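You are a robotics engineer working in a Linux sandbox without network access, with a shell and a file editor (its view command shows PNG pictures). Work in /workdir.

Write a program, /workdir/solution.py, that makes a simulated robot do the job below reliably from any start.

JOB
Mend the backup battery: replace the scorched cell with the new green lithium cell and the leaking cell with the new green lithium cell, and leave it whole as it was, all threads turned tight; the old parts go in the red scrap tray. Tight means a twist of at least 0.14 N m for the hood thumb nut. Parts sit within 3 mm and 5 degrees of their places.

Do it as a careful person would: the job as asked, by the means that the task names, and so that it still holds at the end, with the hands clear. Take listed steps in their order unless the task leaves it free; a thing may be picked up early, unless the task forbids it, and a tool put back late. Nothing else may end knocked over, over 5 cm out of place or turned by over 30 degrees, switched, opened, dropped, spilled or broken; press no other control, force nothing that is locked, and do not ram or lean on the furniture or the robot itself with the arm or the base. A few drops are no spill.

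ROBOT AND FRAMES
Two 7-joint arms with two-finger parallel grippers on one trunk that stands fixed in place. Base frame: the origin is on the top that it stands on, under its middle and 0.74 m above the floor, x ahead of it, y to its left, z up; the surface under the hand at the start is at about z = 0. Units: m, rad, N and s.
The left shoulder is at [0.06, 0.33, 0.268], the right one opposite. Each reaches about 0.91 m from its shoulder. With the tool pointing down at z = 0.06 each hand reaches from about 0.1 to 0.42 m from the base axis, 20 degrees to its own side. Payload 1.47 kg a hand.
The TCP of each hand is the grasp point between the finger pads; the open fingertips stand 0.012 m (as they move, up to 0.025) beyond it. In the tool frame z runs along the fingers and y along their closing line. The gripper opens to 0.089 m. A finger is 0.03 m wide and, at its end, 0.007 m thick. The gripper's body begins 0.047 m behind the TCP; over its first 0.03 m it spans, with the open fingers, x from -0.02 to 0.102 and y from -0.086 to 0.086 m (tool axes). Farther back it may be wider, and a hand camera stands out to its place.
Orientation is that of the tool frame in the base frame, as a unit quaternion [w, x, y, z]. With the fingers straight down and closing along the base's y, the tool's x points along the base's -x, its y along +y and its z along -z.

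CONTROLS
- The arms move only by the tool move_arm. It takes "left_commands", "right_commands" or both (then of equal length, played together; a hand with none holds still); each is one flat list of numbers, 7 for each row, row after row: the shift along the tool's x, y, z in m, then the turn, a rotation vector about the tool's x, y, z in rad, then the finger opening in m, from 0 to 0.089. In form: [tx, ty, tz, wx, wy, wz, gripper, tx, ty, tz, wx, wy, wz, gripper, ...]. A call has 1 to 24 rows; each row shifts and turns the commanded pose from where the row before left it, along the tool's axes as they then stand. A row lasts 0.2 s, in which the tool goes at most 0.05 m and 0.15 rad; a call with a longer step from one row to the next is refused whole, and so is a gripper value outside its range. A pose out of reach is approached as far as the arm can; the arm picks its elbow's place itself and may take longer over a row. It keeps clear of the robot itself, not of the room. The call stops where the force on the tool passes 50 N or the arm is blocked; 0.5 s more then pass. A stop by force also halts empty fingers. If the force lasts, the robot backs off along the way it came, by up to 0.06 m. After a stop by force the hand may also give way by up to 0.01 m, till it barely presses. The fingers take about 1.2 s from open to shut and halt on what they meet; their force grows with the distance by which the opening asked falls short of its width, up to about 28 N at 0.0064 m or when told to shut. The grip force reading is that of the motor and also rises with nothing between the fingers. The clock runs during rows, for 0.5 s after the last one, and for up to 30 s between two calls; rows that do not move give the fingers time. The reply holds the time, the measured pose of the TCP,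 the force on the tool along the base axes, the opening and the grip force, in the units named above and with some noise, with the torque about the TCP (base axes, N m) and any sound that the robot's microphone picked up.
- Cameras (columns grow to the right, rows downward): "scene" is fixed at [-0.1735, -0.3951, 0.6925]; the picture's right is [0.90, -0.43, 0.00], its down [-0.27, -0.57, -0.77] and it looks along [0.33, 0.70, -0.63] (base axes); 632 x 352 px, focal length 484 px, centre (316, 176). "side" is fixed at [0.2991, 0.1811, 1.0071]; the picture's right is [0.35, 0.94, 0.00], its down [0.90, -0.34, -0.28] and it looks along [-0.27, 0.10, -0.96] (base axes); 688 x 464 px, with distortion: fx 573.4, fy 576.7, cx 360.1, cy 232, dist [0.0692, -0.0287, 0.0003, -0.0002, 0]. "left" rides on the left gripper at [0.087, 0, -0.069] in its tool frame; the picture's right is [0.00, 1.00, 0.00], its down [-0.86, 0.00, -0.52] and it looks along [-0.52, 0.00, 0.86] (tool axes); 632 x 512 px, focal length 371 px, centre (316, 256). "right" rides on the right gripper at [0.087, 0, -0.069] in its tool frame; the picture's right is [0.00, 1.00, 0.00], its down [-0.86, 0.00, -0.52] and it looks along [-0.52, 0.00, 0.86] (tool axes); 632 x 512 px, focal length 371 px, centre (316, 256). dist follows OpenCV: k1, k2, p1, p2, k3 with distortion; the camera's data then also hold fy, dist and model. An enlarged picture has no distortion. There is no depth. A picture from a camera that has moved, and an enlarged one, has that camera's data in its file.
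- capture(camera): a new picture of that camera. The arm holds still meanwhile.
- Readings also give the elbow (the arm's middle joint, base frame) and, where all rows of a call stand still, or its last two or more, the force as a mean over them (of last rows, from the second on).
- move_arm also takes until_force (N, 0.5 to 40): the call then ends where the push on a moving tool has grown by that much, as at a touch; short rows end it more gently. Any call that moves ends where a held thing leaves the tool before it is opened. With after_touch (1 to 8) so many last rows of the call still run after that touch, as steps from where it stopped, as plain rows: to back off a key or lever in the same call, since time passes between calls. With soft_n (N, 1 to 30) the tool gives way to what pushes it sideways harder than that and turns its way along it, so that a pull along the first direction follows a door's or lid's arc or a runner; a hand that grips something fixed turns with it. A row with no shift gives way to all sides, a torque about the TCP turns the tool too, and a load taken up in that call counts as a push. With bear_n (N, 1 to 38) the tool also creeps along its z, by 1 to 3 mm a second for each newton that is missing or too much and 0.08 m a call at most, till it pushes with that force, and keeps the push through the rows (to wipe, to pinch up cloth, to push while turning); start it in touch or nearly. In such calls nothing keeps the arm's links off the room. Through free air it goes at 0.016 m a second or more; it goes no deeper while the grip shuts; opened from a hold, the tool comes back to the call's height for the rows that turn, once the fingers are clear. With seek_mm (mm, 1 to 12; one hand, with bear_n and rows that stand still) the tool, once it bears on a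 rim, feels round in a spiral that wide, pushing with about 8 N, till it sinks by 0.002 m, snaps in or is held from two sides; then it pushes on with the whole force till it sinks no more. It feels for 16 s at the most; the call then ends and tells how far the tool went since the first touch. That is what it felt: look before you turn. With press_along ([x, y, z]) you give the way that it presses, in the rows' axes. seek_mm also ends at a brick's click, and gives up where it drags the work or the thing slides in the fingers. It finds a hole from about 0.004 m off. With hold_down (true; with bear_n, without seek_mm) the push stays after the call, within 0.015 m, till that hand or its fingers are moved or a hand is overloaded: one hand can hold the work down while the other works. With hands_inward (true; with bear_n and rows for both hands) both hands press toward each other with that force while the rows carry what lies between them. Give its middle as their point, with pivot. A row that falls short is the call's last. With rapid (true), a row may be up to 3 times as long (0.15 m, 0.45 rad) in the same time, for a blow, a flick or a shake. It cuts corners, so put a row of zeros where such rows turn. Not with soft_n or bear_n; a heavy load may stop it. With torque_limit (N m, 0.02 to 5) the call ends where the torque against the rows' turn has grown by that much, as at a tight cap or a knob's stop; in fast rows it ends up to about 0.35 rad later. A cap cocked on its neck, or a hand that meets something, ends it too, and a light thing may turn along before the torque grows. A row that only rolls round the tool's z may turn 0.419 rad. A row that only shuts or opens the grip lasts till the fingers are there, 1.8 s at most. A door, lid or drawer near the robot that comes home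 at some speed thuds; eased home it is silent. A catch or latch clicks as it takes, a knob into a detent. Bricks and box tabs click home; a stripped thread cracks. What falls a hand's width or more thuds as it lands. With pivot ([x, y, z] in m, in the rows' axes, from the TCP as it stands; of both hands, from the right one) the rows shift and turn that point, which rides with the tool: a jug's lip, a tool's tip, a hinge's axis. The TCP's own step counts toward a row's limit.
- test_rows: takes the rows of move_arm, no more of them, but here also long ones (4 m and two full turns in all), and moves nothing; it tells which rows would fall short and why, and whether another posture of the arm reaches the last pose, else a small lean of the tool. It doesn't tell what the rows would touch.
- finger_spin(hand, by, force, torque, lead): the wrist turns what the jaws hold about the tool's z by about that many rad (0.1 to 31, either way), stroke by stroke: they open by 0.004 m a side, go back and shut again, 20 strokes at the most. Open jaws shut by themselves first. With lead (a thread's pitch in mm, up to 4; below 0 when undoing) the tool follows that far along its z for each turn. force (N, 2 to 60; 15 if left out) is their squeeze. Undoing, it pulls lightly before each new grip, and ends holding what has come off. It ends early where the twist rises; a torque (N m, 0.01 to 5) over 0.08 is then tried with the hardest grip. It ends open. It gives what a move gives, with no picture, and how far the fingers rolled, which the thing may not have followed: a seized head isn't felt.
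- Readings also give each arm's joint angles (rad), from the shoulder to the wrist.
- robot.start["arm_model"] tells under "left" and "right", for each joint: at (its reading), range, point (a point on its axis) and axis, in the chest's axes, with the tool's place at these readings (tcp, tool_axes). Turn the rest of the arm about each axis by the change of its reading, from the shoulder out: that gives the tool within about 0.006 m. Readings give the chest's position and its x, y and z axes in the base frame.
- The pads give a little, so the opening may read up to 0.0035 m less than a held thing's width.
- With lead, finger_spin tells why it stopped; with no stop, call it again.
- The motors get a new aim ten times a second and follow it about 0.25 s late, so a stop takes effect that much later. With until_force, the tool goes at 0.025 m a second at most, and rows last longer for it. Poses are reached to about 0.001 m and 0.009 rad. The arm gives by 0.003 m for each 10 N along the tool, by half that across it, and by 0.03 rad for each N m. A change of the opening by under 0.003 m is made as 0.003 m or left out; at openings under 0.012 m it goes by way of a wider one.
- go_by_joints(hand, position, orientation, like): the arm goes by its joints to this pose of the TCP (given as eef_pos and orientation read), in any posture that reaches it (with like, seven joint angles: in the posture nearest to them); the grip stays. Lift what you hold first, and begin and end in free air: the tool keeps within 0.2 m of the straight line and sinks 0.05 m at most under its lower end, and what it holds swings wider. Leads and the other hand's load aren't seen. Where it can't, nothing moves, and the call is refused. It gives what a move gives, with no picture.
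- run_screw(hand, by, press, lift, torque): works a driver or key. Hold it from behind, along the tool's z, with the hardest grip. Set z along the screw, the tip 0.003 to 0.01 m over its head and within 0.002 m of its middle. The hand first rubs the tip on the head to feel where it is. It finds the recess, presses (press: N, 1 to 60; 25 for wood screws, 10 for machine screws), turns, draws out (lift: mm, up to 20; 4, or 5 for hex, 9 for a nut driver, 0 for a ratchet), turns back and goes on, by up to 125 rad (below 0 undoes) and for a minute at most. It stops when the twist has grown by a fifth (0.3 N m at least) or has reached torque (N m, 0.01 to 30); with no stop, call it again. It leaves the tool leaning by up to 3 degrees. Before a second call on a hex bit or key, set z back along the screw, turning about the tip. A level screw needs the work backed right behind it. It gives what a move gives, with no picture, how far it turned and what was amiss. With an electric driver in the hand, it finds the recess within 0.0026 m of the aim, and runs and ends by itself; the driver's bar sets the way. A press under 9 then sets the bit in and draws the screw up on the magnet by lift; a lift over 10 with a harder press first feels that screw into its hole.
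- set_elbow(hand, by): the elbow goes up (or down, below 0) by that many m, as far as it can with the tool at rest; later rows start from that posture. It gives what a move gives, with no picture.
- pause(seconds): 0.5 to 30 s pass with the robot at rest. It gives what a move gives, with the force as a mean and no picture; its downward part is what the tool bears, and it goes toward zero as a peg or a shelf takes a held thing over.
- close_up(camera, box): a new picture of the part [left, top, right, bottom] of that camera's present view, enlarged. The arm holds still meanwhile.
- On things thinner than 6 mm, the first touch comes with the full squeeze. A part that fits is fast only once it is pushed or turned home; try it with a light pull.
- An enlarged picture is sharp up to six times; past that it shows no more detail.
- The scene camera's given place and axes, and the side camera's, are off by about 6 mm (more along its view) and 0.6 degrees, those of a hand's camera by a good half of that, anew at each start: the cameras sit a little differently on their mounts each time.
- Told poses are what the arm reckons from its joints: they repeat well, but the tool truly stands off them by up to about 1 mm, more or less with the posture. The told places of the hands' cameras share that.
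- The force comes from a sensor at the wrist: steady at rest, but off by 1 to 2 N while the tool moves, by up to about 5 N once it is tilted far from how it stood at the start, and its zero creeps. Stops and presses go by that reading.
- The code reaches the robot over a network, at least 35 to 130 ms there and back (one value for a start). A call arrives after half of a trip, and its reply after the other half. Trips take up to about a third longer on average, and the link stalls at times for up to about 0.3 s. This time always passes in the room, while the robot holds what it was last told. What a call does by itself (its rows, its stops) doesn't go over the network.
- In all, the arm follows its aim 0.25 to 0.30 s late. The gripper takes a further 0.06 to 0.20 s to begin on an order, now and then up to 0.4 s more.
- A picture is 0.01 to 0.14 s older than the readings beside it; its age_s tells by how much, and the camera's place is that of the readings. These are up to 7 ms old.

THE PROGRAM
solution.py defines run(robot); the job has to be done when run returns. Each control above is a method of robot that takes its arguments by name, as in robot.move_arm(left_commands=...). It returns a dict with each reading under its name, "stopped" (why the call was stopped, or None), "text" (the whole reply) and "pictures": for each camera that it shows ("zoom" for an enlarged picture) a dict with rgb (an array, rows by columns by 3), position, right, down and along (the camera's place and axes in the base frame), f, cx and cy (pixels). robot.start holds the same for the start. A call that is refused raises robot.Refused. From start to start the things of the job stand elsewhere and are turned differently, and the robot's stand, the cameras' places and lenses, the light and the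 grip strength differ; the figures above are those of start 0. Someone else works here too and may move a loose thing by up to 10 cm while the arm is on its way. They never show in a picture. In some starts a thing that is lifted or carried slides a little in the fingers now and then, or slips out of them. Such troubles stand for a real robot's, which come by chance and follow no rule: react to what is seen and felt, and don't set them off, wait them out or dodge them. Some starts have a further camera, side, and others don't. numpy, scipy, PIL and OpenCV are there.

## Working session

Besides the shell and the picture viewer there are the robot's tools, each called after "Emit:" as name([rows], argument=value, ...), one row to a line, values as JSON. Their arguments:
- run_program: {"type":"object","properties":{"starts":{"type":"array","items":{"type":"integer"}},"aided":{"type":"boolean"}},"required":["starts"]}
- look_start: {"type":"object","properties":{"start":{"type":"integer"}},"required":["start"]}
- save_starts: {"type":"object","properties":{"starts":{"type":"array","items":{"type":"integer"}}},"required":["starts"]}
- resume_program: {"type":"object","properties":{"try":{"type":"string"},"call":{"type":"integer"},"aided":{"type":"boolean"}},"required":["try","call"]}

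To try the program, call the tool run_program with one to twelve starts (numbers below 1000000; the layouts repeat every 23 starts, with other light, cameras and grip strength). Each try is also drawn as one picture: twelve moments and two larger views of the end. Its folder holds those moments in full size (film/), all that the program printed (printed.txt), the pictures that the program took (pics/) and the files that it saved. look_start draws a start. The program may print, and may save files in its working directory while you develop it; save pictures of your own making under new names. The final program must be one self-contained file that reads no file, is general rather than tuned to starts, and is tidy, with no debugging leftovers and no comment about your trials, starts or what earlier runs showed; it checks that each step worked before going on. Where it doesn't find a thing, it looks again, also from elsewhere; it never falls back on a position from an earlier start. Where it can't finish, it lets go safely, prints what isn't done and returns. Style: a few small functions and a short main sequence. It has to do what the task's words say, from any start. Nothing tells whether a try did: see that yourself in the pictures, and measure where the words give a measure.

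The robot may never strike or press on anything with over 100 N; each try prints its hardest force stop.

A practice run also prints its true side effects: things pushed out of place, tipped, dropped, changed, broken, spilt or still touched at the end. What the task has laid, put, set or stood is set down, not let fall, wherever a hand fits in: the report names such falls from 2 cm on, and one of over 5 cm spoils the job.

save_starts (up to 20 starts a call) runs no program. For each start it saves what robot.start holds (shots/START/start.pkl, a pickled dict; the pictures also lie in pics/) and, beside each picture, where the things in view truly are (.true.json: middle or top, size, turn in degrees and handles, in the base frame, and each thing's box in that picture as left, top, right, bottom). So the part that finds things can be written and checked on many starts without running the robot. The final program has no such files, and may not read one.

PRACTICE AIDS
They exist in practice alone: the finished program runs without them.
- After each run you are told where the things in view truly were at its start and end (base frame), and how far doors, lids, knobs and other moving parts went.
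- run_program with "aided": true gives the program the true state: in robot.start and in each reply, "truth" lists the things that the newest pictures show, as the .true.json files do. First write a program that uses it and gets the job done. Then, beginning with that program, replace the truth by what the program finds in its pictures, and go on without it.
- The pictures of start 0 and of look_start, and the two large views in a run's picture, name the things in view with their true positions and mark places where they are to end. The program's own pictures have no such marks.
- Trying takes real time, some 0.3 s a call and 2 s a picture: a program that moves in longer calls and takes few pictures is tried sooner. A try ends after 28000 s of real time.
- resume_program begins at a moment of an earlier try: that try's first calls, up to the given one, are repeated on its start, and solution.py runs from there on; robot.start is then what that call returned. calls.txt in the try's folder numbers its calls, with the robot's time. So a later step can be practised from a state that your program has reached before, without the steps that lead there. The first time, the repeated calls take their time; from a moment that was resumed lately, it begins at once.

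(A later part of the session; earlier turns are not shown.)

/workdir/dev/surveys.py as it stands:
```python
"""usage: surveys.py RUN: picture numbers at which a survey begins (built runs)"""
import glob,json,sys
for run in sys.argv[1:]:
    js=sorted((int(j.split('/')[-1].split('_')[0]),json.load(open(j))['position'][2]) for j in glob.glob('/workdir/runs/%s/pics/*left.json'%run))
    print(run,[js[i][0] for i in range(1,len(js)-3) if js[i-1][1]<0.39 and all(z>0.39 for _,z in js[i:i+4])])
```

Emit:
run_program(starts=[207,209,216,217,218,221,222,224,225,227,228,229])

```text
start 207: the program ran to its end; ended at 1430 s after 1240 calls; force stops 0; side effects: none; picture: runs/079_start207/film.png
truly, at the start (base frame, m): backup battery base middle [0.161, 0.168, 0.054], turned -100.0 degrees; green lithium cell middle [0.207, 0.379, 0.033], turned 14.0 degrees; green lithium cell middle [0.131, 0.492, 0.033], turned -34.0 degrees; red contact board middle [0.161, 0.168, 0.083], turned -100.0 degrees; grey battery hood middle [0.161, 0.168, 0.082], turned -100.0 degrees; hood thumb nut middle [0.174, 0.241, 0.1], turned -100.0 degrees; hood thumb nut middle [0.148, 0.095, 0.1], turned -100.0 degrees; red scrap tray top [0.232, -0.02, 0.004], turned 86.0 degrees; blue cloth middle [0.43, 0.525, 0.022], its own corners [[0.35, 0.565, 0.009], [0.375, 0.535, 0.001], [0.477, 0.426, 0.001], [0.423, 0.607, 0.006]], 21% lying open; battery leaflet middle [0.428, 0.209, 0.133], turned -91.0 degrees; teal t-shirt middle [0.479, -0.183, 0.035], its own corners (two of the hem, then the upper outer ends) [[0.56, -0.187, 0.002], [0.484, -0.206, 0.001], [0.463, -0.084, 0.001], [0.54, -0.256, 0.003]], the middle of its top edge [0.387, -0.13, 0.002], 17%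 lying open; new cell holder middle [0.225, 0.473, 0.01], turned -83.0 degrees; red scrap tray middle [0.232, -0.02, 0.014], turned -94.0 degrees; six pole terminal middle [0.188, 0.302, 0.011], turned -92.0 degrees; relay box middle [0.228, -0.198, 0.013], turned -90.0 degrees
truly, at the end (base frame, m): backup battery base middle [0.16, 0.169, 0.054], turned -100.0 degrees; green lithium cell middle [0.163, 0.183, 0.043], turned -98.0 degrees; red contact board middle [0.16, 0.168, 0.083], turned -100.0 degrees; grey battery hood middle [0.161, 0.169, 0.082], turned -100.0 degrees; hood thumb nut middle [0.173, 0.242, 0.1], turned 33.0 degrees; hood thumb nut middle [0.147, 0.096, 0.1], turned 58.0 degrees; scorched cell middle [0.233, 0.0, 0.037], turned -90.0 degrees; leaking cell middle [0.257, -0.022, 0.037], turned -60.0 degrees; red scrap tray top [0.232, -0.02, 0.004], turned 86.0 degrees; folded teal t-shirt middle [0.293, -0.411, 0.031], turned -89.0 degrees; folded teal t-shirt middle [0.301, -0.406, 0.01], turned -91.0 degrees; six pole terminal middle [0.188, 0.302, 0.011], turned -92.0 degrees; battery leaflet middle [0.428, 0.209, 0.133], turned -91.0 degrees; red scrap tray middle [0.232, -0.02, 0.014], turned -94.0 degrees; relay box middle [0.228, -0.198, 0.013], turned -90.0 degrees; purple gel jar middle [0.048, -0.098, 0.023], turned -11.0 degrees
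take off nut: the nut has left the fingers
The battery is mended.

start 209: the program ran to its end; ended at 1175 s after 989 calls; force stops 0; side effects: none; picture: runs/079_start209/film.png
truly, at the start (base frame, m): backup battery base middle [0.13, 0.164, 0.054], turned -124.0 degrees; green lithium cell middle [0.156, 0.201, 0.043], turned -124.0 degrees; green lithium cell middle [0.235, 0.429, 0.033], turned 74.0 degrees; green lithium cell middle [0.122, 0.151, 0.043], turned -124.0 degrees; green lithium cell middle [0.25, 0.497, 0.033], turned 134.0 degrees; grey battery hood middle [0.13, 0.164, 0.082], turned -124.0 degrees; hood thumb nut middle [0.172, 0.225, 0.1], turned -124.0 degrees; hood thumb nut middle [0.089, 0.103, 0.1], turned -124.0 degrees; scorched cell middle [0.139, 0.176, 0.043], turned -124.0 degrees; leaking cell middle [0.105, 0.127, 0.043], turned -124.0 degrees; red scrap tray top [0.193, -0.03, 0.004], turned 100.0 degrees; blue cloth middle [0.431, 0.525, 0.022], its own corners [[0.35, 0.564, 0.009], [0.375, 0.534, 0.001], [0.477, 0.426, 0.001], [0.423, 0.607, 0.006]], 21% lying open; battery leaflet middle [0.43, 0.158, 0.133], turned -98.0 degrees; red scrap tray middle [0.193, -0.03, 0.014], turned -80.0 degrees; new cell holder middle [0.167, 0.405, 0.01], turned -68.0 degrees; teal t-shirt middle [0.479, -0.183, 0.035], its own corners (two of the hem, then the upper outer ends) [[0.56, -0.188, 0.002], [0.484, -0.206, 0.001], [0.463, -0.085, 0.001], [0.54, -0.256, 0.003]], the middle of its top edge [0.387, -0.131, 0.002], 17% lying open
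truly, at the end (base frame, m): backup battery base middle [0.129, 0.164, 0.054], turned -125.0 degrees; green lithium cell middle [0.155, 0.202, 0.043], turned -124.0 degrees; green lithium cell middle [0.138, 0.177, 0.043], turned 97.0 degrees; green lithium cell middle [0.121, 0.152, 0.043], turned -124.0 degrees; green lithium cell middle [0.103, 0.127, 0.043], turned -25.0 degrees; grey battery hood middle [0.129, 0.164, 0.082], turned -125.0 degrees; hood thumb nut middle [0.171, 0.225, 0.1], turned 34.0 degrees; hood thumb nut middle [0.087, 0.103, 0.1], turned -15.0 degrees; scorched cell middle [0.19, -0.011, 0.037], turned 90.0 degrees; leaking cell middle [0.196, -0.048, 0.037], turned -90.0 degrees; red scrap tray top [0.193, -0.03, 0.004], turned 100.0 degrees; folded teal t-shirt middle [0.293, -0.411, 0.031], turned -89.0 degrees; folded teal t-shirt middle [0.301, -0.406, 0.01], turned -91.0 degrees; six pole terminal middle [0.188, 0.302, 0.011], turned -92.0 degrees; battery leaflet middle [0.43, 0.158, 0.133], turned -98.0 degrees; red scrap tray middle [0.193, -0.03, 0.014], turned -80.0 degrees
The battery is mended.

start 216: the program ran to its end; ended at 1150 s after 1093 calls; force stops 0; side effects: none; picture: runs/079_start216/film.png
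truly, at the start (base frame, m): backup battery base middle [0.083, 0.149, 0.054], turned -106.0 degrees; green lithium cell middle [0.095, 0.193, 0.043], turned -106.0 degrees; green lithium cell middle [0.235, 0.35, 0.033], turned 143.0 degrees; green lithium cell middle [0.079, 0.135, 0.043], turned -106.0 degrees; green lithium cell middle [0.189, 0.41, 0.039], turned -130.0 degrees; grey battery hood middle [0.083, 0.149, 0.082], turned -106.0 degrees; hood thumb nut middle [0.103, 0.221, 0.1], turned -106.0 degrees; hood thumb nut middle [0.063, 0.078, 0.1], turned -106.0 degrees; scorched cell middle [0.087, 0.164, 0.043], turned -106.0 degrees; leaking cell middle [0.071, 0.106, 0.043], turned -106.0 degrees; red scrap tray top [0.268, -0.038, 0.004], turned 68.0 degrees; blue cloth middle [0.43, 0.475, 0.022], its own corners [[0.35, 0.515, 0.009], [0.375, 0.485, 0.001], [0.477, 0.376, 0.001], [0.423, 0.557, 0.006]], 21% lying open; battery leaflet middle [0.5, 0.107, 0.133], turned -94.0 degrees; new cell holder middle [0.167, 0.4, 0.01], turned -81.0 degrees; red scrap tray middle [0.268, -0.038, 0.014], turned -112.0 degrees; teal t-shirt middle [0.479, -0.233, 0.035], its own corners (two of the hem, then the upper outer ends) [[0.56, -0.237, 0.002], [0.484, -0.256, 0.001], [0.463, -0.134, 0.001], [0.54, -0.306, 0.003]], the middle of its top edge [0.387, -0.18, 0.002], 17% lying open
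truly, at the end (base frame, m): backup battery base middle [0.083, 0.151, 0.054], turned -105.0 degrees; green lithium cell middle [0.095, 0.195, 0.043], turned -105.0 degrees; green lithium cell middle [0.072, 0.108, 0.043], turned 34.0 degrees; green lithium cell middle [0.079, 0.137, 0.043], turned -105.0 degrees; green lithium cell middle [0.087, 0.165, 0.043], turned 100.0 degrees; grey battery hood middle [0.084, 0.151, 0.082], turned -105.0 degrees; hood thumb nut middle [0.103, 0.223, 0.1], turned 32.0 degrees; hood thumb nut middle [0.064, 0.08, 0.1], turned -1.0 degrees; scorched cell middle [0.245, -0.029, 0.037], turned -90.0 degrees; leaking cell middle [0.262, -0.056, 0.037], turned -60.0 degrees; red scrap tray top [0.268, -0.038, 0.004], turned 68.0 degrees; folded teal t-shirt middle [0.293, -0.461, 0.031], turned -89.0 degrees; folded teal t-shirt middle [0.301, -0.456, 0.01], turned -91.0 degrees; six pole terminal middle [0.188, 0.252, 0.011], turned -92.0 degrees; relay box middle [0.228, -0.248, 0.013], turned -90.0 degrees; teal t-shirt middle [0.479, -0.233, 0.035], its own corners (two of the hem, then the upper outer ends) [[0.56, -0.237, 0.002], [0.484, -0.256, 0.001], [0.463, -0.134, 0.001], [0.54, -0.306, 0.003]], the middle of its top edge [0.387, -0.18, 0.002], 17% lying open
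The battery is mended.

start 217: the program ran to its end; ended at 1153 s after 1196 calls; force stops 0; side effects: none; picture: runs/079_start217/film.png
truly, at the start (base frame, m): backup battery base middle [0.278, 0.198, 0.054], turned -88.0 degrees; green lithium cell middle [0.276, 0.243, 0.043], turned -88.0 degrees; green lithium cell middle [0.232, 0.414, 0.033], turned 15.0 degrees; green lithium cell middle [0.279, 0.183, 0.043], turned -88.0 degrees; green lithium cell middle [0.183, 0.368, 0.033], turned 21.0 degrees; red contact board middle [0.278, 0.198, 0.083], turned -88.0 degrees; grey battery hood middle [0.278, 0.198, 0.082], turned -88.0 degrees; hood thumb nut middle [0.275, 0.272, 0.1], turned -88.0 degrees; hood thumb nut middle [0.281, 0.124, 0.1], turned -88.0 degrees; scorched cell middle [0.277, 0.213, 0.043], turned -88.0 degrees; leaking cell middle [0.28, 0.153, 0.043], turned -88.0 degrees; red scrap tray top [0.197, 0.024, 0.004], turned 101.0 degrees; battery leaflet middle [0.491, 0.161, 0.133], turned -98.0 degrees; blue cloth middle [0.43, 0.525, 0.022], its own corners [[0.35, 0.565, 0.009], [0.375, 0.535, 0.001], [0.477, 0.426, 0.001], [0.423, 0.607, 0.006]], 21% lying open; red scrap tray middle [0.197, 0.024, 0.014], turned -79.0 degrees; new cell holder middle [0.166, 0.469, 0.01], turned -98.0 degrees
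truly, at the end (base frame, m): backup battery base middle [0.278, 0.199, 0.054], turned -88.0 degrees; green lithium cell middle [0.277, 0.244, 0.043], turned -88.0 degrees; green lithium cell middle [0.28, 0.153, 0.043], turned -102.0 degrees; green lithium cell middle [0.279, 0.184, 0.043], turned -88.0 degrees; green lithium cell middle [0.278, 0.214, 0.043], turned -73.0 degrees; red contact board middle [0.279, 0.198, 0.083], turned -88.0 degrees; grey battery hood middle [0.279, 0.198, 0.082], turned -88.0 degrees; hood thumb nut middle [0.276, 0.273, 0.1], turned 47.0 degrees; hood thumb nut middle [0.281, 0.125, 0.1], turned 55.0 degrees; scorched cell middle [0.194, 0.043, 0.037], turned -90.0 degrees; leaking cell middle [0.222, 0.029, 0.037], turned -30.0 degrees; red scrap tray top [0.197, 0.024, 0.004], turned 101.0 degrees; folded teal t-shirt middle [0.293, -0.411, 0.031], turned -89.0 degrees; six pole terminal middle [0.188, 0.302, 0.011], turned -92.0 degrees; folded teal t-shirt middle [0.301, -0.406, 0.01], turned -91.0 degrees; battery leaflet middle [0.491, 0.161, 0.133], turned -98.0 degrees
The battery is mended.

start 218: the program ran to its end; ended at 1425 s after 1109 calls; force stops 0; side effects: none; picture: runs/079_start218/film.png
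truly, at the start (base frame, m): backup battery base middle [0.191, 0.165, 0.054], turned -95.0 degrees; green lithium cell middle [0.195, 0.21, 0.043], turned -95.0 degrees; green lithium cell middle [0.181, 0.496, 0.033], turned -46.0 degrees; green lithium cell middle [0.19, 0.15, 0.043], turned -95.0 degrees; green lithium cell middle [0.206, 0.443, 0.039], turned -56.0 degrees; red contact board middle [0.191, 0.165, 0.083], turned -95.0 degrees; grey battery hood middle [0.191, 0.165, 0.082], turned -95.0 degrees; hood thumb nut middle [0.198, 0.239, 0.1], turned -95.0 degrees; hood thumb nut middle [0.184, 0.092, 0.1], turned -95.0 degrees; scorched cell middle [0.192, 0.18, 0.043], turned -95.0 degrees; leaking cell middle [0.187, 0.121, 0.043], turned -95.0 degrees; red scrap tray top [0.196, -0.011, 0.004], turned 77.0 degrees; blue cloth middle [0.43, 0.525, 0.022], its own corners [[0.35, 0.565, 0.009], [0.375, 0.535, 0.001], [0.477, 0.426, 0.001], [0.423, 0.607, 0.006]], 21% lying open; battery leaflet middle [0.472, 0.161, 0.133], turned -104.0 degrees; teal t-shirt middle [0.479, -0.183, 0.035], its own corners (two of the hem, then the upper outer ends) [[0.56, -0.187, 0.002], [0.484, -0.206, 0.001], [0.463, -0.084, 0.001], [0.54, -0.256, 0.003]], the middle of its top edge [0.387, -0.13, 0.002], 17% lying open; new cell holder middle [0.21, 0.395, 0.01], turned -72.0 degrees
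truly, at the end (base frame, m): backup battery base middle [0.191, 0.166, 0.054], turned -95.0 degrees; green lithium cell middle [0.195, 0.21, 0.043], turned -95.0 degrees; green lithium cell middle [0.187, 0.121, 0.043], turned 163.0 degrees; green lithium cell middle [0.19, 0.151, 0.043], turned -95.0 degrees; green lithium cell middle [0.193, 0.18, 0.043], turned 177.0 degrees; red contact board middle [0.191, 0.165, 0.083], turned -95.0 degrees; grey battery hood middle [0.191, 0.165, 0.082], turned -95.0 degrees; hood thumb nut middle [0.198, 0.239, 0.1], turned 90.0 degrees; hood thumb nut middle [0.185, 0.092, 0.1], turned 11.0 degrees; red scrap tray top [0.196, -0.011, 0.004], turned 77.0 degrees; folded teal t-shirt middle [0.293, -0.411, 0.031], turned -89.0 degrees; folded teal t-shirt middle [0.301, -0.406, 0.01], turned -91.0 degrees; six pole terminal middle [0.188, 0.302, 0.011], turned -92.0 degrees; battery leaflet middle [0.472, 0.161, 0.133], turned -104.0 degrees; red scrap tray middle [0.196, -0.011, 0.014], turned -103.0 degrees; new cell holder middle [0.21, 0.395, 0.01], turned -72.0 degrees
mount nut: the nut has slid in the fingers
The battery is mended.

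start 221: the program ran to its end; ended at 1230 s after 1269 calls; force stops 0; side effects: none; picture: runs/079_start221/film.png
truly, at the start (base frame, m): backup battery base middle [0.222, 0.178, 0.054], turned -64.0 degrees; green lithium cell middle [0.202, 0.219, 0.043], turned -64.0 degrees; green lithium cell middle [0.153, 0.416, 0.039], turned 163.0 degrees; green lithium cell middle [0.229, 0.165, 0.043], turned -64.0 degrees; green lithium cell middle [0.238, 0.422, 0.033], turned -40.0 degrees; red contact board middle [0.222, 0.178, 0.083], turned -64.0 degrees; grey battery hood middle [0.222, 0.178, 0.082], turned -64.0 degrees; hood thumb nut middle [0.189, 0.245, 0.1], turned -64.0 degrees; hood thumb nut middle [0.255, 0.112, 0.1], turned -64.0 degrees; scorched cell middle [0.215, 0.192, 0.043], turned -64.0 degrees; leaking cell middle [0.242, 0.138, 0.043], turned -64.0 degrees; blue cloth middle [0.43, 0.525, 0.022], its own corners [[0.35, 0.565, 0.009], [0.375, 0.535, 0.001], [0.477, 0.426, 0.001], [0.423, 0.607, 0.006]], 21% lying open; battery leaflet middle [0.467, 0.191, 0.133], turned -90.0 degrees; new cell holder middle [0.177, 0.408, 0.01], turned -85.0 degrees; six pole terminal middle [0.188, 0.302, 0.011], turned -92.0 degrees; red scrap tray middle [0.21, -0.031, 0.014], turned -112.0 degrees
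truly, at the end (base frame, m): backup battery base middle [0.224, 0.179, 0.054], turned -64.0 degrees; green lithium cell middle [0.204, 0.219, 0.043], turned -64.0 degrees; green lithium cell middle [0.244, 0.138, 0.043], turned 57.0 degrees; green lithium cell middle [0.23, 0.165, 0.043], turned -64.0 degrees; green lithium cell middle [0.217, 0.192, 0.043], turned -137.0 degrees; red contact board middle [0.224, 0.178, 0.083], turned -64.0 degrees; grey battery hood middle [0.224, 0.178, 0.082], turned -64.0 degrees; hood thumb nut middle [0.191, 0.245, 0.1], turned 69.0 degrees; hood thumb nut middle [0.256, 0.112, 0.1], turned 73.0 degrees; scorched cell middle [0.187, -0.021, 0.037], turned -90.0 degrees; folded teal t-shirt middle [0.293, -0.411, 0.031], turned -89.0 degrees; folded teal t-shirt middle [0.301, -0.406, 0.01], turned -91.0 degrees; battery leaflet middle [0.467, 0.191, 0.133], turned -90.0 degrees; six pole terminal middle [0.188, 0.302, 0.011], turned -92.0 degrees; red scrap tray middle [0.21, -0.031, 0.014], turned -112.0 degrees; new cell holder middle [0.177, 0.408, 0.01], turned -85.0 degrees
The battery is mended.

start 222: the program ran to its end; ended at 1313 s after 1081 calls; force stops 0; side effects: none; picture: runs/079_start222/film.png
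truly, at the start (base frame, m): backup battery base middle [0.281, 0.09, 0.054], turned -72.0 degrees; green lithium cell middle [0.267, 0.133, 0.043], turned -72.0 degrees; green lithium cell middle [0.15, 0.251, 0.009], turned -79.0 degrees; green lithium cell middle [0.286, 0.076, 0.043], turned -72.0 degrees; green lithium cell middle [0.25, 0.392, 0.009], turned 165.0 degrees; red contact board middle [0.281, 0.09, 0.083], turned -72.0 degrees; grey battery hood middle [0.281, 0.09, 0.082], turned -72.0 degrees; hood thumb nut middle [0.258, 0.161, 0.1], turned -72.0 degrees; hood thumb nut middle [0.304, 0.02, 0.1], turned -72.0 degrees; scorched cell middle [0.276, 0.105, 0.043], turned -72.0 degrees; leaking cell middle [0.295, 0.047, 0.043], turned -72.0 degrees; red scrap tray top [0.236, -0.091, 0.004], turned 87.0 degrees; battery leaflet middle [0.478, 0.089, 0.133], turned -95.0 degrees; blue cloth middle [0.43, 0.425, 0.022], its own corners [[0.35, 0.465, 0.009], [0.375, 0.435, 0.001], [0.477, 0.326, 0.001], [0.423, 0.507, 0.006]], 21% lying open; new cell holder middle [0.216, 0.309, 0.01], turned -96.0 degrees; six pole terminal middle [0.188, 0.202, 0.011], turned -92.0 degrees
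truly, at the end (base frame, m): backup battery base middle [0.281, 0.091, 0.054], turned -73.0 degrees; green lithium cell middle [0.268, 0.134, 0.043], turned -73.0 degrees; green lithium cell middle [0.295, 0.048, 0.043], turned -149.0 degrees; green lithium cell middle [0.285, 0.077, 0.043], turned -73.0 degrees; green lithium cell middle [0.277, 0.105, 0.043], turned 23.0 degrees; red contact board middle [0.281, 0.091, 0.083], turned -73.0 degrees; grey battery hood middle [0.281, 0.091, 0.082], turned -73.0 degrees; hood thumb nut middle [0.259, 0.162, 0.1], turned 80.0 degrees; hood thumb nut middle [0.303, 0.02, 0.1], turned 157.0 degrees; scorched cell middle [0.238, -0.072, 0.037], turned -91.0 degrees; leaking cell middle [0.261, -0.092, 0.037], turned -60.0 degrees; red scrap tray top [0.236, -0.091, 0.004], turned 87.0 degrees; six pole terminal middle [0.188, 0.202, 0.011], turned -92.0 degrees; folded teal t-shirt middle [0.293, -0.511, 0.031], turned -89.0 degrees; new cell holder middle [0.216, 0.309, 0.01], turned -95.0 degrees; folded teal t-shirt middle [0.302, -0.506, 0.01], turned -91.0 degrees
The battery is mended.

start 224: the program ran to its end; ended at 1292 s after 1108 calls; force stops 0; side effects: none; picture: runs/079_start224/film.png
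truly, at the start (base frame, m): backup battery base middle [0.288, 0.159, 0.054], turned -91.0 degrees; green lithium cell middle [0.289, 0.204, 0.043], turned -91.0 degrees; green lithium cell middle [0.192, 0.228, 0.009], turned 118.0 degrees; green lithium cell middle [0.288, 0.144, 0.043], turned -91.0 degrees; green lithium cell middle [0.241, 0.288, 0.009], turned 16.0 degrees; red contact board middle [0.288, 0.159, 0.083], turned -91.0 degrees; grey battery hood middle [0.288, 0.159, 0.082], turned -91.0 degrees; hood thumb nut middle [0.289, 0.233, 0.1], turned -91.0 degrees; hood thumb nut middle [0.287, 0.085, 0.1], turned -91.0 degrees; scorched cell middle [0.288, 0.174, 0.043], turned -91.0 degrees; leaking cell middle [0.287, 0.114, 0.043], turned -91.0 degrees; red scrap tray top [0.135, -0.041, 0.004], turned -176.0 degrees; battery leaflet middle [0.438, 0.059, 0.133], turned -90.0 degrees; blue cloth middle [0.43, 0.425, 0.022], its own corners [[0.35, 0.465, 0.009], [0.375, 0.435, 0.001], [0.477, 0.326, 0.001], [0.423, 0.507, 0.006]], 21% lying open; six pole terminal middle [0.192, 0.194, 0.011], turned -95.0 degrees; red scrap tray middle [0.135, -0.041, 0.014], turned 4.0 degrees
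truly, at the end (base frame, m): backup battery base middle [0.288, 0.161, 0.054], turned -92.0 degrees; green lithium cell middle [0.289, 0.206, 0.043], turned -92.0 degrees; green lithium cell middle [0.288, 0.176, 0.043], turned 164.0 degrees; green lithium cell middle [0.288, 0.146, 0.043], turned -92.0 degrees; green lithium cell middle [0.287, 0.116, 0.043], turned -165.0 degrees; red contact board middle [0.288, 0.161, 0.083], turned -92.0 degrees; grey battery hood middle [0.288, 0.161, 0.082], turned -92.0 degrees; hood thumb nut middle [0.29, 0.235, 0.1], turned 167.0 degrees; hood thumb nut middle [0.286, 0.087, 0.1], turned 66.0 degrees; scorched cell middle [0.133, -0.016, 0.037], turned -84.0 degrees; leaking cell middle [0.153, -0.039, 0.037], turned -60.0 degrees; red scrap tray top [0.135, -0.041, 0.004], turned -176.0 degrees; battery leaflet middle [0.438, 0.059, 0.133], turned -90.0 degrees; folded teal t-shirt middle [0.293, -0.511, 0.031], turned -89.0 degrees; six pole terminal middle [0.192, 0.194, 0.011], turned -95.0 degrees; folded teal t-shirt middle [0.302, -0.506, 0.01], turned -91.0 degrees
The battery is mended.

start 225: the program ran to its end; ended at 1556 s after 1251 calls; force stops 0; side effects: none; picture: runs/079_start225/film.png
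truly, at the start (base frame, m): backup battery base middle [0.111, 0.163, 0.054], turned -114.0 degrees; green lithium cell middle [0.111, 0.462, 0.009], turned 85.0 degrees; green lithium cell middle [0.236, 0.473, 0.033], turned 112.0 degrees; red contact board middle [0.111, 0.163, 0.083], turned -114.0 degrees; grey battery hood middle [0.111, 0.163, 0.082], turned -114.0 degrees; hood thumb nut middle [0.141, 0.231, 0.1], turned -114.0 degrees; hood thumb nut middle [0.081, 0.095, 0.1], turned -114.0 degrees; red scrap tray top [0.203, -0.029, 0.004], turned 87.0 degrees; battery leaflet middle [0.464, 0.165, 0.133], turned -94.0 degrees; blue cloth middle [0.43, 0.525, 0.022], its own corners [[0.35, 0.565, 0.009], [0.375, 0.535, 0.001], [0.477, 0.426, 0.001], [0.423, 0.607, 0.006]], 21% lying open; teal t-shirt middle [0.479, -0.183, 0.035], its own corners (two of the hem, then the upper outer ends) [[0.56, -0.187, 0.002], [0.484, -0.206, 0.001], [0.463, -0.084, 0.001], [0.54, -0.256, 0.003]], the middle of its top edge [0.387, -0.13, 0.002], 17% lying open; red scrap tray middle [0.203, -0.029, 0.014], turned -93.0 degrees; new cell holder middle [0.183, 0.42, 0.01], turned -95.0 degrees; six pole terminal middle [0.188, 0.302, 0.011], turned -92.0 degrees
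truly, at the end (base frame, m): backup battery base middle [0.109, 0.163, 0.054], turned -115.0 degrees; green lithium cell middle [0.091, 0.122, 0.043], turned -85.0 degrees; green lithium cell middle [0.115, 0.177, 0.043], turned -45.0 degrees; red contact board middle [0.109, 0.163, 0.083], turned -115.0 degrees; grey battery hood middle [0.11, 0.163, 0.082], turned -115.0 degrees; hood thumb nut middle [0.14, 0.23, 0.1], turned -102.0 degrees; hood thumb nut middle [0.079, 0.096, 0.1], turned 20.0 degrees; red scrap tray top [0.203, -0.029, 0.004], turned 87.0 degrees; folded teal t-shirt middle [0.293, -0.411, 0.031], turned -89.0 degrees; folded teal t-shirt middle [0.301, -0.406, 0.01], turned -91.0 degrees; six pole terminal middle [0.188, 0.302, 0.011], turned -92.0 degrees; red scrap tray middle [0.203, -0.029, 0.014], turned -93.0 degrees; purple gel jar middle [0.048, -0.098, 0.023], turned -11.0 degrees; new cell holder middle [0.183, 0.42, 0.01], turned -95.0 degrees; battery leaflet middle [0.464, 0.165, 0.133], turned -94.0 degrees; teal t-shirt middle [0.479, -0.183, 0.035], its own corners (two of the hem, then the upper outer ends) [[0.56, -0.187, 0.002], [0.484, -0.206, 0.001], [0.463, -0.084, 0.001], [0.54, -0.256, 0.003]], the middle of its top edge [0.387, -0.13, 0.002], 17% lying open
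take off nut: the nut has left the fingers
The battery is mended.

start 227: the program ran to its end; ended at 1183 s after 962 calls; force stops 0; side effects: none; picture: runs/079_start227/film.png
truly, at the start (base frame, m): backup battery base middle [0.143, 0.078, 0.054], turned -75.0 degrees; green lithium cell middle [0.131, 0.121, 0.043], turned -75.0 degrees; green lithium cell middle [0.237, 0.385, 0.033], turned -30.0 degrees; green lithium cell middle [0.147, 0.063, 0.043], turned -75.0 degrees; green lithium cell middle [0.161, 0.286, 0.039], turned -3.0 degrees; red contact board middle [0.143, 0.078, 0.083], turned -75.0 degrees; grey battery hood middle [0.143, 0.078, 0.082], turned -75.0 degrees; hood thumb nut middle [0.124, 0.149, 0.1], turned -75.0 degrees; hood thumb nut middle [0.162, 0.006, 0.1], turned -75.0 degrees; scorched cell middle [0.139, 0.092, 0.043], turned -75.0 degrees; leaking cell middle [0.154, 0.034, 0.043], turned -75.0 degrees; red scrap tray top [0.173, -0.113, 0.004], turned 77.0 degrees; battery leaflet middle [0.449, 0.075, 0.133], turned -95.0 degrees; six pole terminal middle [0.188, 0.202, 0.011], turned -92.0 degrees; blue cloth middle [0.43, 0.425, 0.022], its own corners [[0.35, 0.465, 0.009], [0.375, 0.435, 0.001], [0.477, 0.326, 0.001], [0.423, 0.507, 0.006]], 21% lying open; red scrap tray middle [0.173, -0.113, 0.014], turned -103.0 degrees
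truly, at the end (base frame, m): backup battery base middle [0.141, 0.078, 0.054], turned -76.0 degrees; green lithium cell middle [0.13, 0.121, 0.043], turned -76.0 degrees; green lithium cell middle [0.152, 0.034, 0.043], turned -125.0 degrees; green lithium cell middle [0.145, 0.063, 0.043], turned -76.0 degrees; green lithium cell middle [0.138, 0.092, 0.043], turned -65.0 degrees; red contact board middle [0.141, 0.078, 0.083], turned -76.0 degrees; grey battery hood middle [0.141, 0.077, 0.082], turned -76.0 degrees; hood thumb nut middle [0.124, 0.15, 0.1], turned 43.0 degrees; hood thumb nut middle [0.159, 0.006, 0.1], turned 40.0 degrees; scorched cell middle [0.177, -0.093, 0.037], turned -90.0 degrees; leaking cell middle [0.196, -0.118, 0.037], turned -60.0 degrees; red scrap tray top [0.173, -0.113, 0.004], turned 77.0 degrees; six pole terminal middle [0.188, 0.202, 0.011], turned -92.0 degrees; folded teal t-shirt middle [0.293, -0.511, 0.031], turned -89.0 degrees; folded teal t-shirt middle [0.302, -0.506, 0.01], turned -91.0 degrees; new cell holder middle [0.174, 0.337, 0.01], turned -78.0 degrees
The battery is mended.

start 228: the program ran to its end; ended at 1143 s after 976 calls; force stops 0; side effects: none; picture: runs/079_start228/film.png
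truly, at the start (base frame, m): backup battery base middle [0.111, 0.162, 0.054], turned -82.0 degrees; green lithium cell middle [0.104, 0.207, 0.043], turned -82.0 degrees; green lithium cell middle [0.226, 0.397, 0.033], turned 171.0 degrees; green lithium cell middle [0.113, 0.147, 0.043], turned -82.0 degrees; green lithium cell middle [0.227, 0.279, 0.033], turned 66.0 degrees; red contact board middle [0.111, 0.162, 0.083], turned -82.0 degrees; grey battery hood middle [0.111, 0.162, 0.082], turned -82.0 degrees; hood thumb nut middle [0.1, 0.235, 0.1], turned -82.0 degrees; hood thumb nut middle [0.122, 0.089, 0.1], turned -82.0 degrees; scorched cell middle [0.109, 0.177, 0.043], turned -82.0 degrees; leaking cell middle [0.118, 0.118, 0.043], turned -82.0 degrees; red scrap tray top [0.221, -0.12, 0.004], turned 152.0 degrees; battery leaflet middle [0.448, 0.078, 0.133], turned -85.0 degrees; blue cloth middle [0.431, 0.425, 0.022], its own corners [[0.35, 0.464, 0.009], [0.375, 0.434, 0.001], [0.477, 0.326, 0.001], [0.423, 0.507, 0.006]], 21% lying open; teal t-shirt middle [0.479, -0.283, 0.035], its own corners (two of the hem, then the upper outer ends) [[0.56, -0.288, 0.002], [0.484, -0.306, 0.001], [0.463, -0.185, 0.001], [0.54, -0.356, 0.003]], the middle of its top edge [0.387, -0.231, 0.002], 17% lying open; red scrap tray middle [0.221, -0.12, 0.014], turned -28.0 degrees
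truly, at the end (base frame, m): backup battery base middle [0.111, 0.163, 0.054], turned -81.0 degrees; green lithium cell middle [0.105, 0.207, 0.043], turned -81.0 degrees; green lithium cell middle [0.118, 0.118, 0.043], turned 62.0 degrees; green lithium cell middle [0.114, 0.148, 0.043], turned -81.0 degrees; green lithium cell middle [0.109, 0.178, 0.043], turned -3.0 degrees; red contact board middle [0.111, 0.162, 0.083], turned -82.0 degrees; grey battery hood middle [0.111, 0.163, 0.082], turned -82.0 degrees; hood thumb nut middle [0.1, 0.236, 0.1], turned 83.0 degrees; hood thumb nut middle [0.122, 0.089, 0.1], turned 53.0 degrees; red scrap tray top [0.221, -0.12, 0.004], turned 152.0 degrees; six pole terminal middle [0.188, 0.202, 0.011], turned -92.0 degrees; folded teal t-shirt middle [0.293, -0.511, 0.031], turned -89.0 degrees; folded teal t-shirt middle [0.301, -0.506, 0.01], turned -91.0 degrees; relay box middle [0.228, -0.298, 0.013], turned -90.0 degrees; new cell holder middle [0.158, 0.345, 0.01], turned -84.0 degrees; teal t-shirt middle [0.479, -0.283, 0.035], its own corners (two of the hem, then the upper outer ends) [[0.56, -0.288, 0.002], [0.484, -0.306, 0.001], [0.463, -0.185, 0.001], [0.54, -0.356, 0.003]], the middle of its top edge [0.387, -0.231, 0.002], 17% lying open
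The battery is mended.

start 229: the program ran to its end; ended at 1221 s after 1061 calls; force stops 0; side effects: none; picture: runs/079_start229/film.png
truly, at the start (base frame, m): backup battery base middle [0.278, 0.083, 0.054], turned -82.0 degrees; green lithium cell middle [0.13, 0.259, 0.009], turned -84.0 degrees; green lithium cell middle [0.261, 0.347, 0.009], turned -91.0 degrees; red contact board middle [0.278, 0.083, 0.083], turned -82.0 degrees; grey battery hood middle [0.278, 0.083, 0.082], turned -82.0 degrees; hood thumb nut middle [0.268, 0.157, 0.1], turned -82.0 degrees; hood thumb nut middle [0.288, 0.01, 0.1], turned -82.0 degrees; red scrap tray top [0.135, -0.054, 0.004], turned -16.0 degrees; battery leaflet middle [0.448, 0.048, 0.133], turned -90.0 degrees; blue cloth middle [0.431, 0.425, 0.022], its own corners [[0.35, 0.464, 0.009], [0.375, 0.434, 0.001], [0.477, 0.326, 0.001], [0.423, 0.507, 0.006]], 21% lying open; new cell holder middle [0.198, 0.304, 0.01], turned -91.0 degrees; six pole terminal middle [0.188, 0.202, 0.011], turned -92.0 degrees; teal t-shirt middle [0.479, -0.283, 0.035], its own corners (two of the hem, then the upper outer ends) [[0.56, -0.288, 0.002], [0.484, -0.306, 0.001], [0.463, -0.185, 0.001], [0.54, -0.356, 0.003]], the middle of its top edge [0.387, -0.231, 0.002], 17% lying open
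truly, at the end (base frame, m): backup battery base middle [0.279, 0.085, 0.054], turned -82.0 degrees; green lithium cell middle [0.285, 0.04, 0.043], turned 81.0 degrees; green lithium cell middle [0.277, 0.1, 0.043], turned 37.0 degrees; red contact board middle [0.279, 0.085, 0.083], turned -82.0 degrees; grey battery hood middle [0.28, 0.085, 0.082], turned -82.0 degrees; hood thumb nut middle [0.269, 0.158, 0.1], turned 68.0 degrees; hood thumb nut middle [0.29, 0.011, 0.1], turned 114.0 degrees; scorched cell middle [0.141, -0.028, 0.037], turned -90.0 degrees; leaking cell middle [0.152, -0.056, 0.037], turned -60.0 degrees; red scrap tray top [0.135, -0.054, 0.004], turned -16.0 degrees; six pole terminal middle [0.188, 0.202, 0.011], turned -92.0 degrees; folded teal t-shirt middle [0.293, -0.511, 0.031], turned -89.0 degrees; new cell holder middle [0.197, 0.304, 0.01], turned -90.0 degrees; folded teal t-shirt middle [0.301, -0.506, 0.01], turned -91.0 degrees; battery leaflet middle [0.448, 0.048, 0.133], turned -90.0 degrees; relay box middle [0.228, -0.298, 0.013], turned -90.0 degrees
The battery is mended.
```

```bash
cd /workdir; cmp solution.py /tmp/solution_079.py && echo same; ls | head -30; python3 dev/endpics.py 079_start218 079_start225 079_start228 079_start221 079_start207
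```

```text
same
dev
pics
runs
shots
solution.py
src
start0
```

View /tmp/m.png

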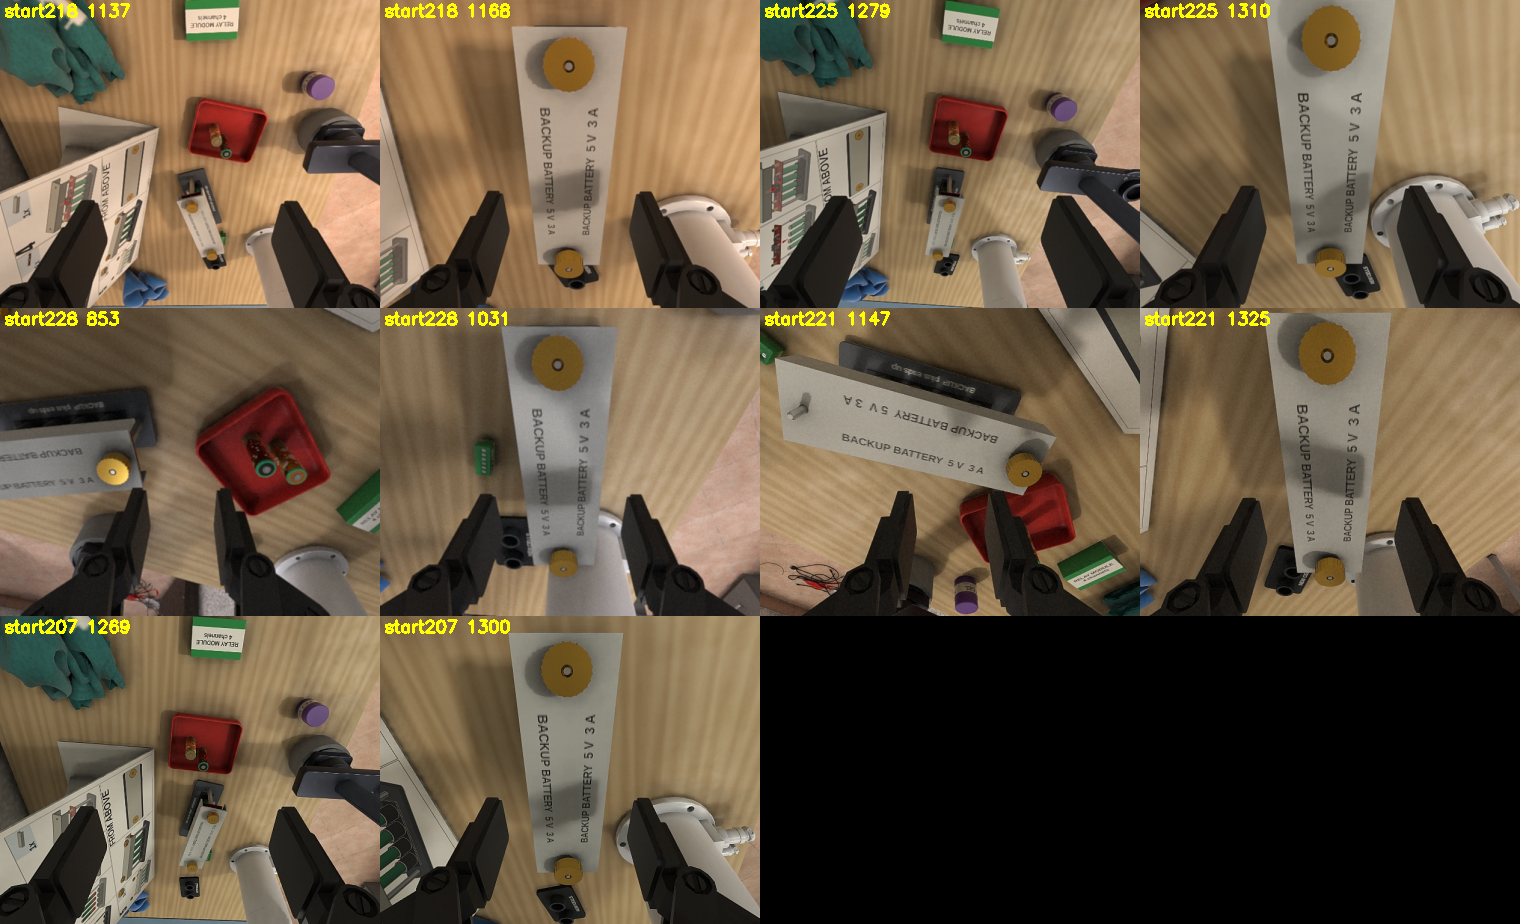

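```bash
cd /workdir; ls runs | tail -15; ls runs/079_start221; ls runs/079_start221/film; cat runs/079_start221/printed.txt | tail -20; python3 dev/surveys.py 079_start221
```

```text
077_start200
077_start206
078_start171
079_start207
079_start209
079_start216
079_start217
079_start218
079_start221
079_start222
079_start224
079_start225
079_start227
079_start228
079_start229
calls.txt
film
film.png
pics
printed.txt
solution.py
00_0s.png
01_38s.png
02_103s.png
03_149s.png
04_208s.png
05_287s.png
06_439s.png
07_600s.png
08_789s.png
09_922s.png
10_1080s.png
11_1230s.png
The battery is mended.
079_start221 [12]
```

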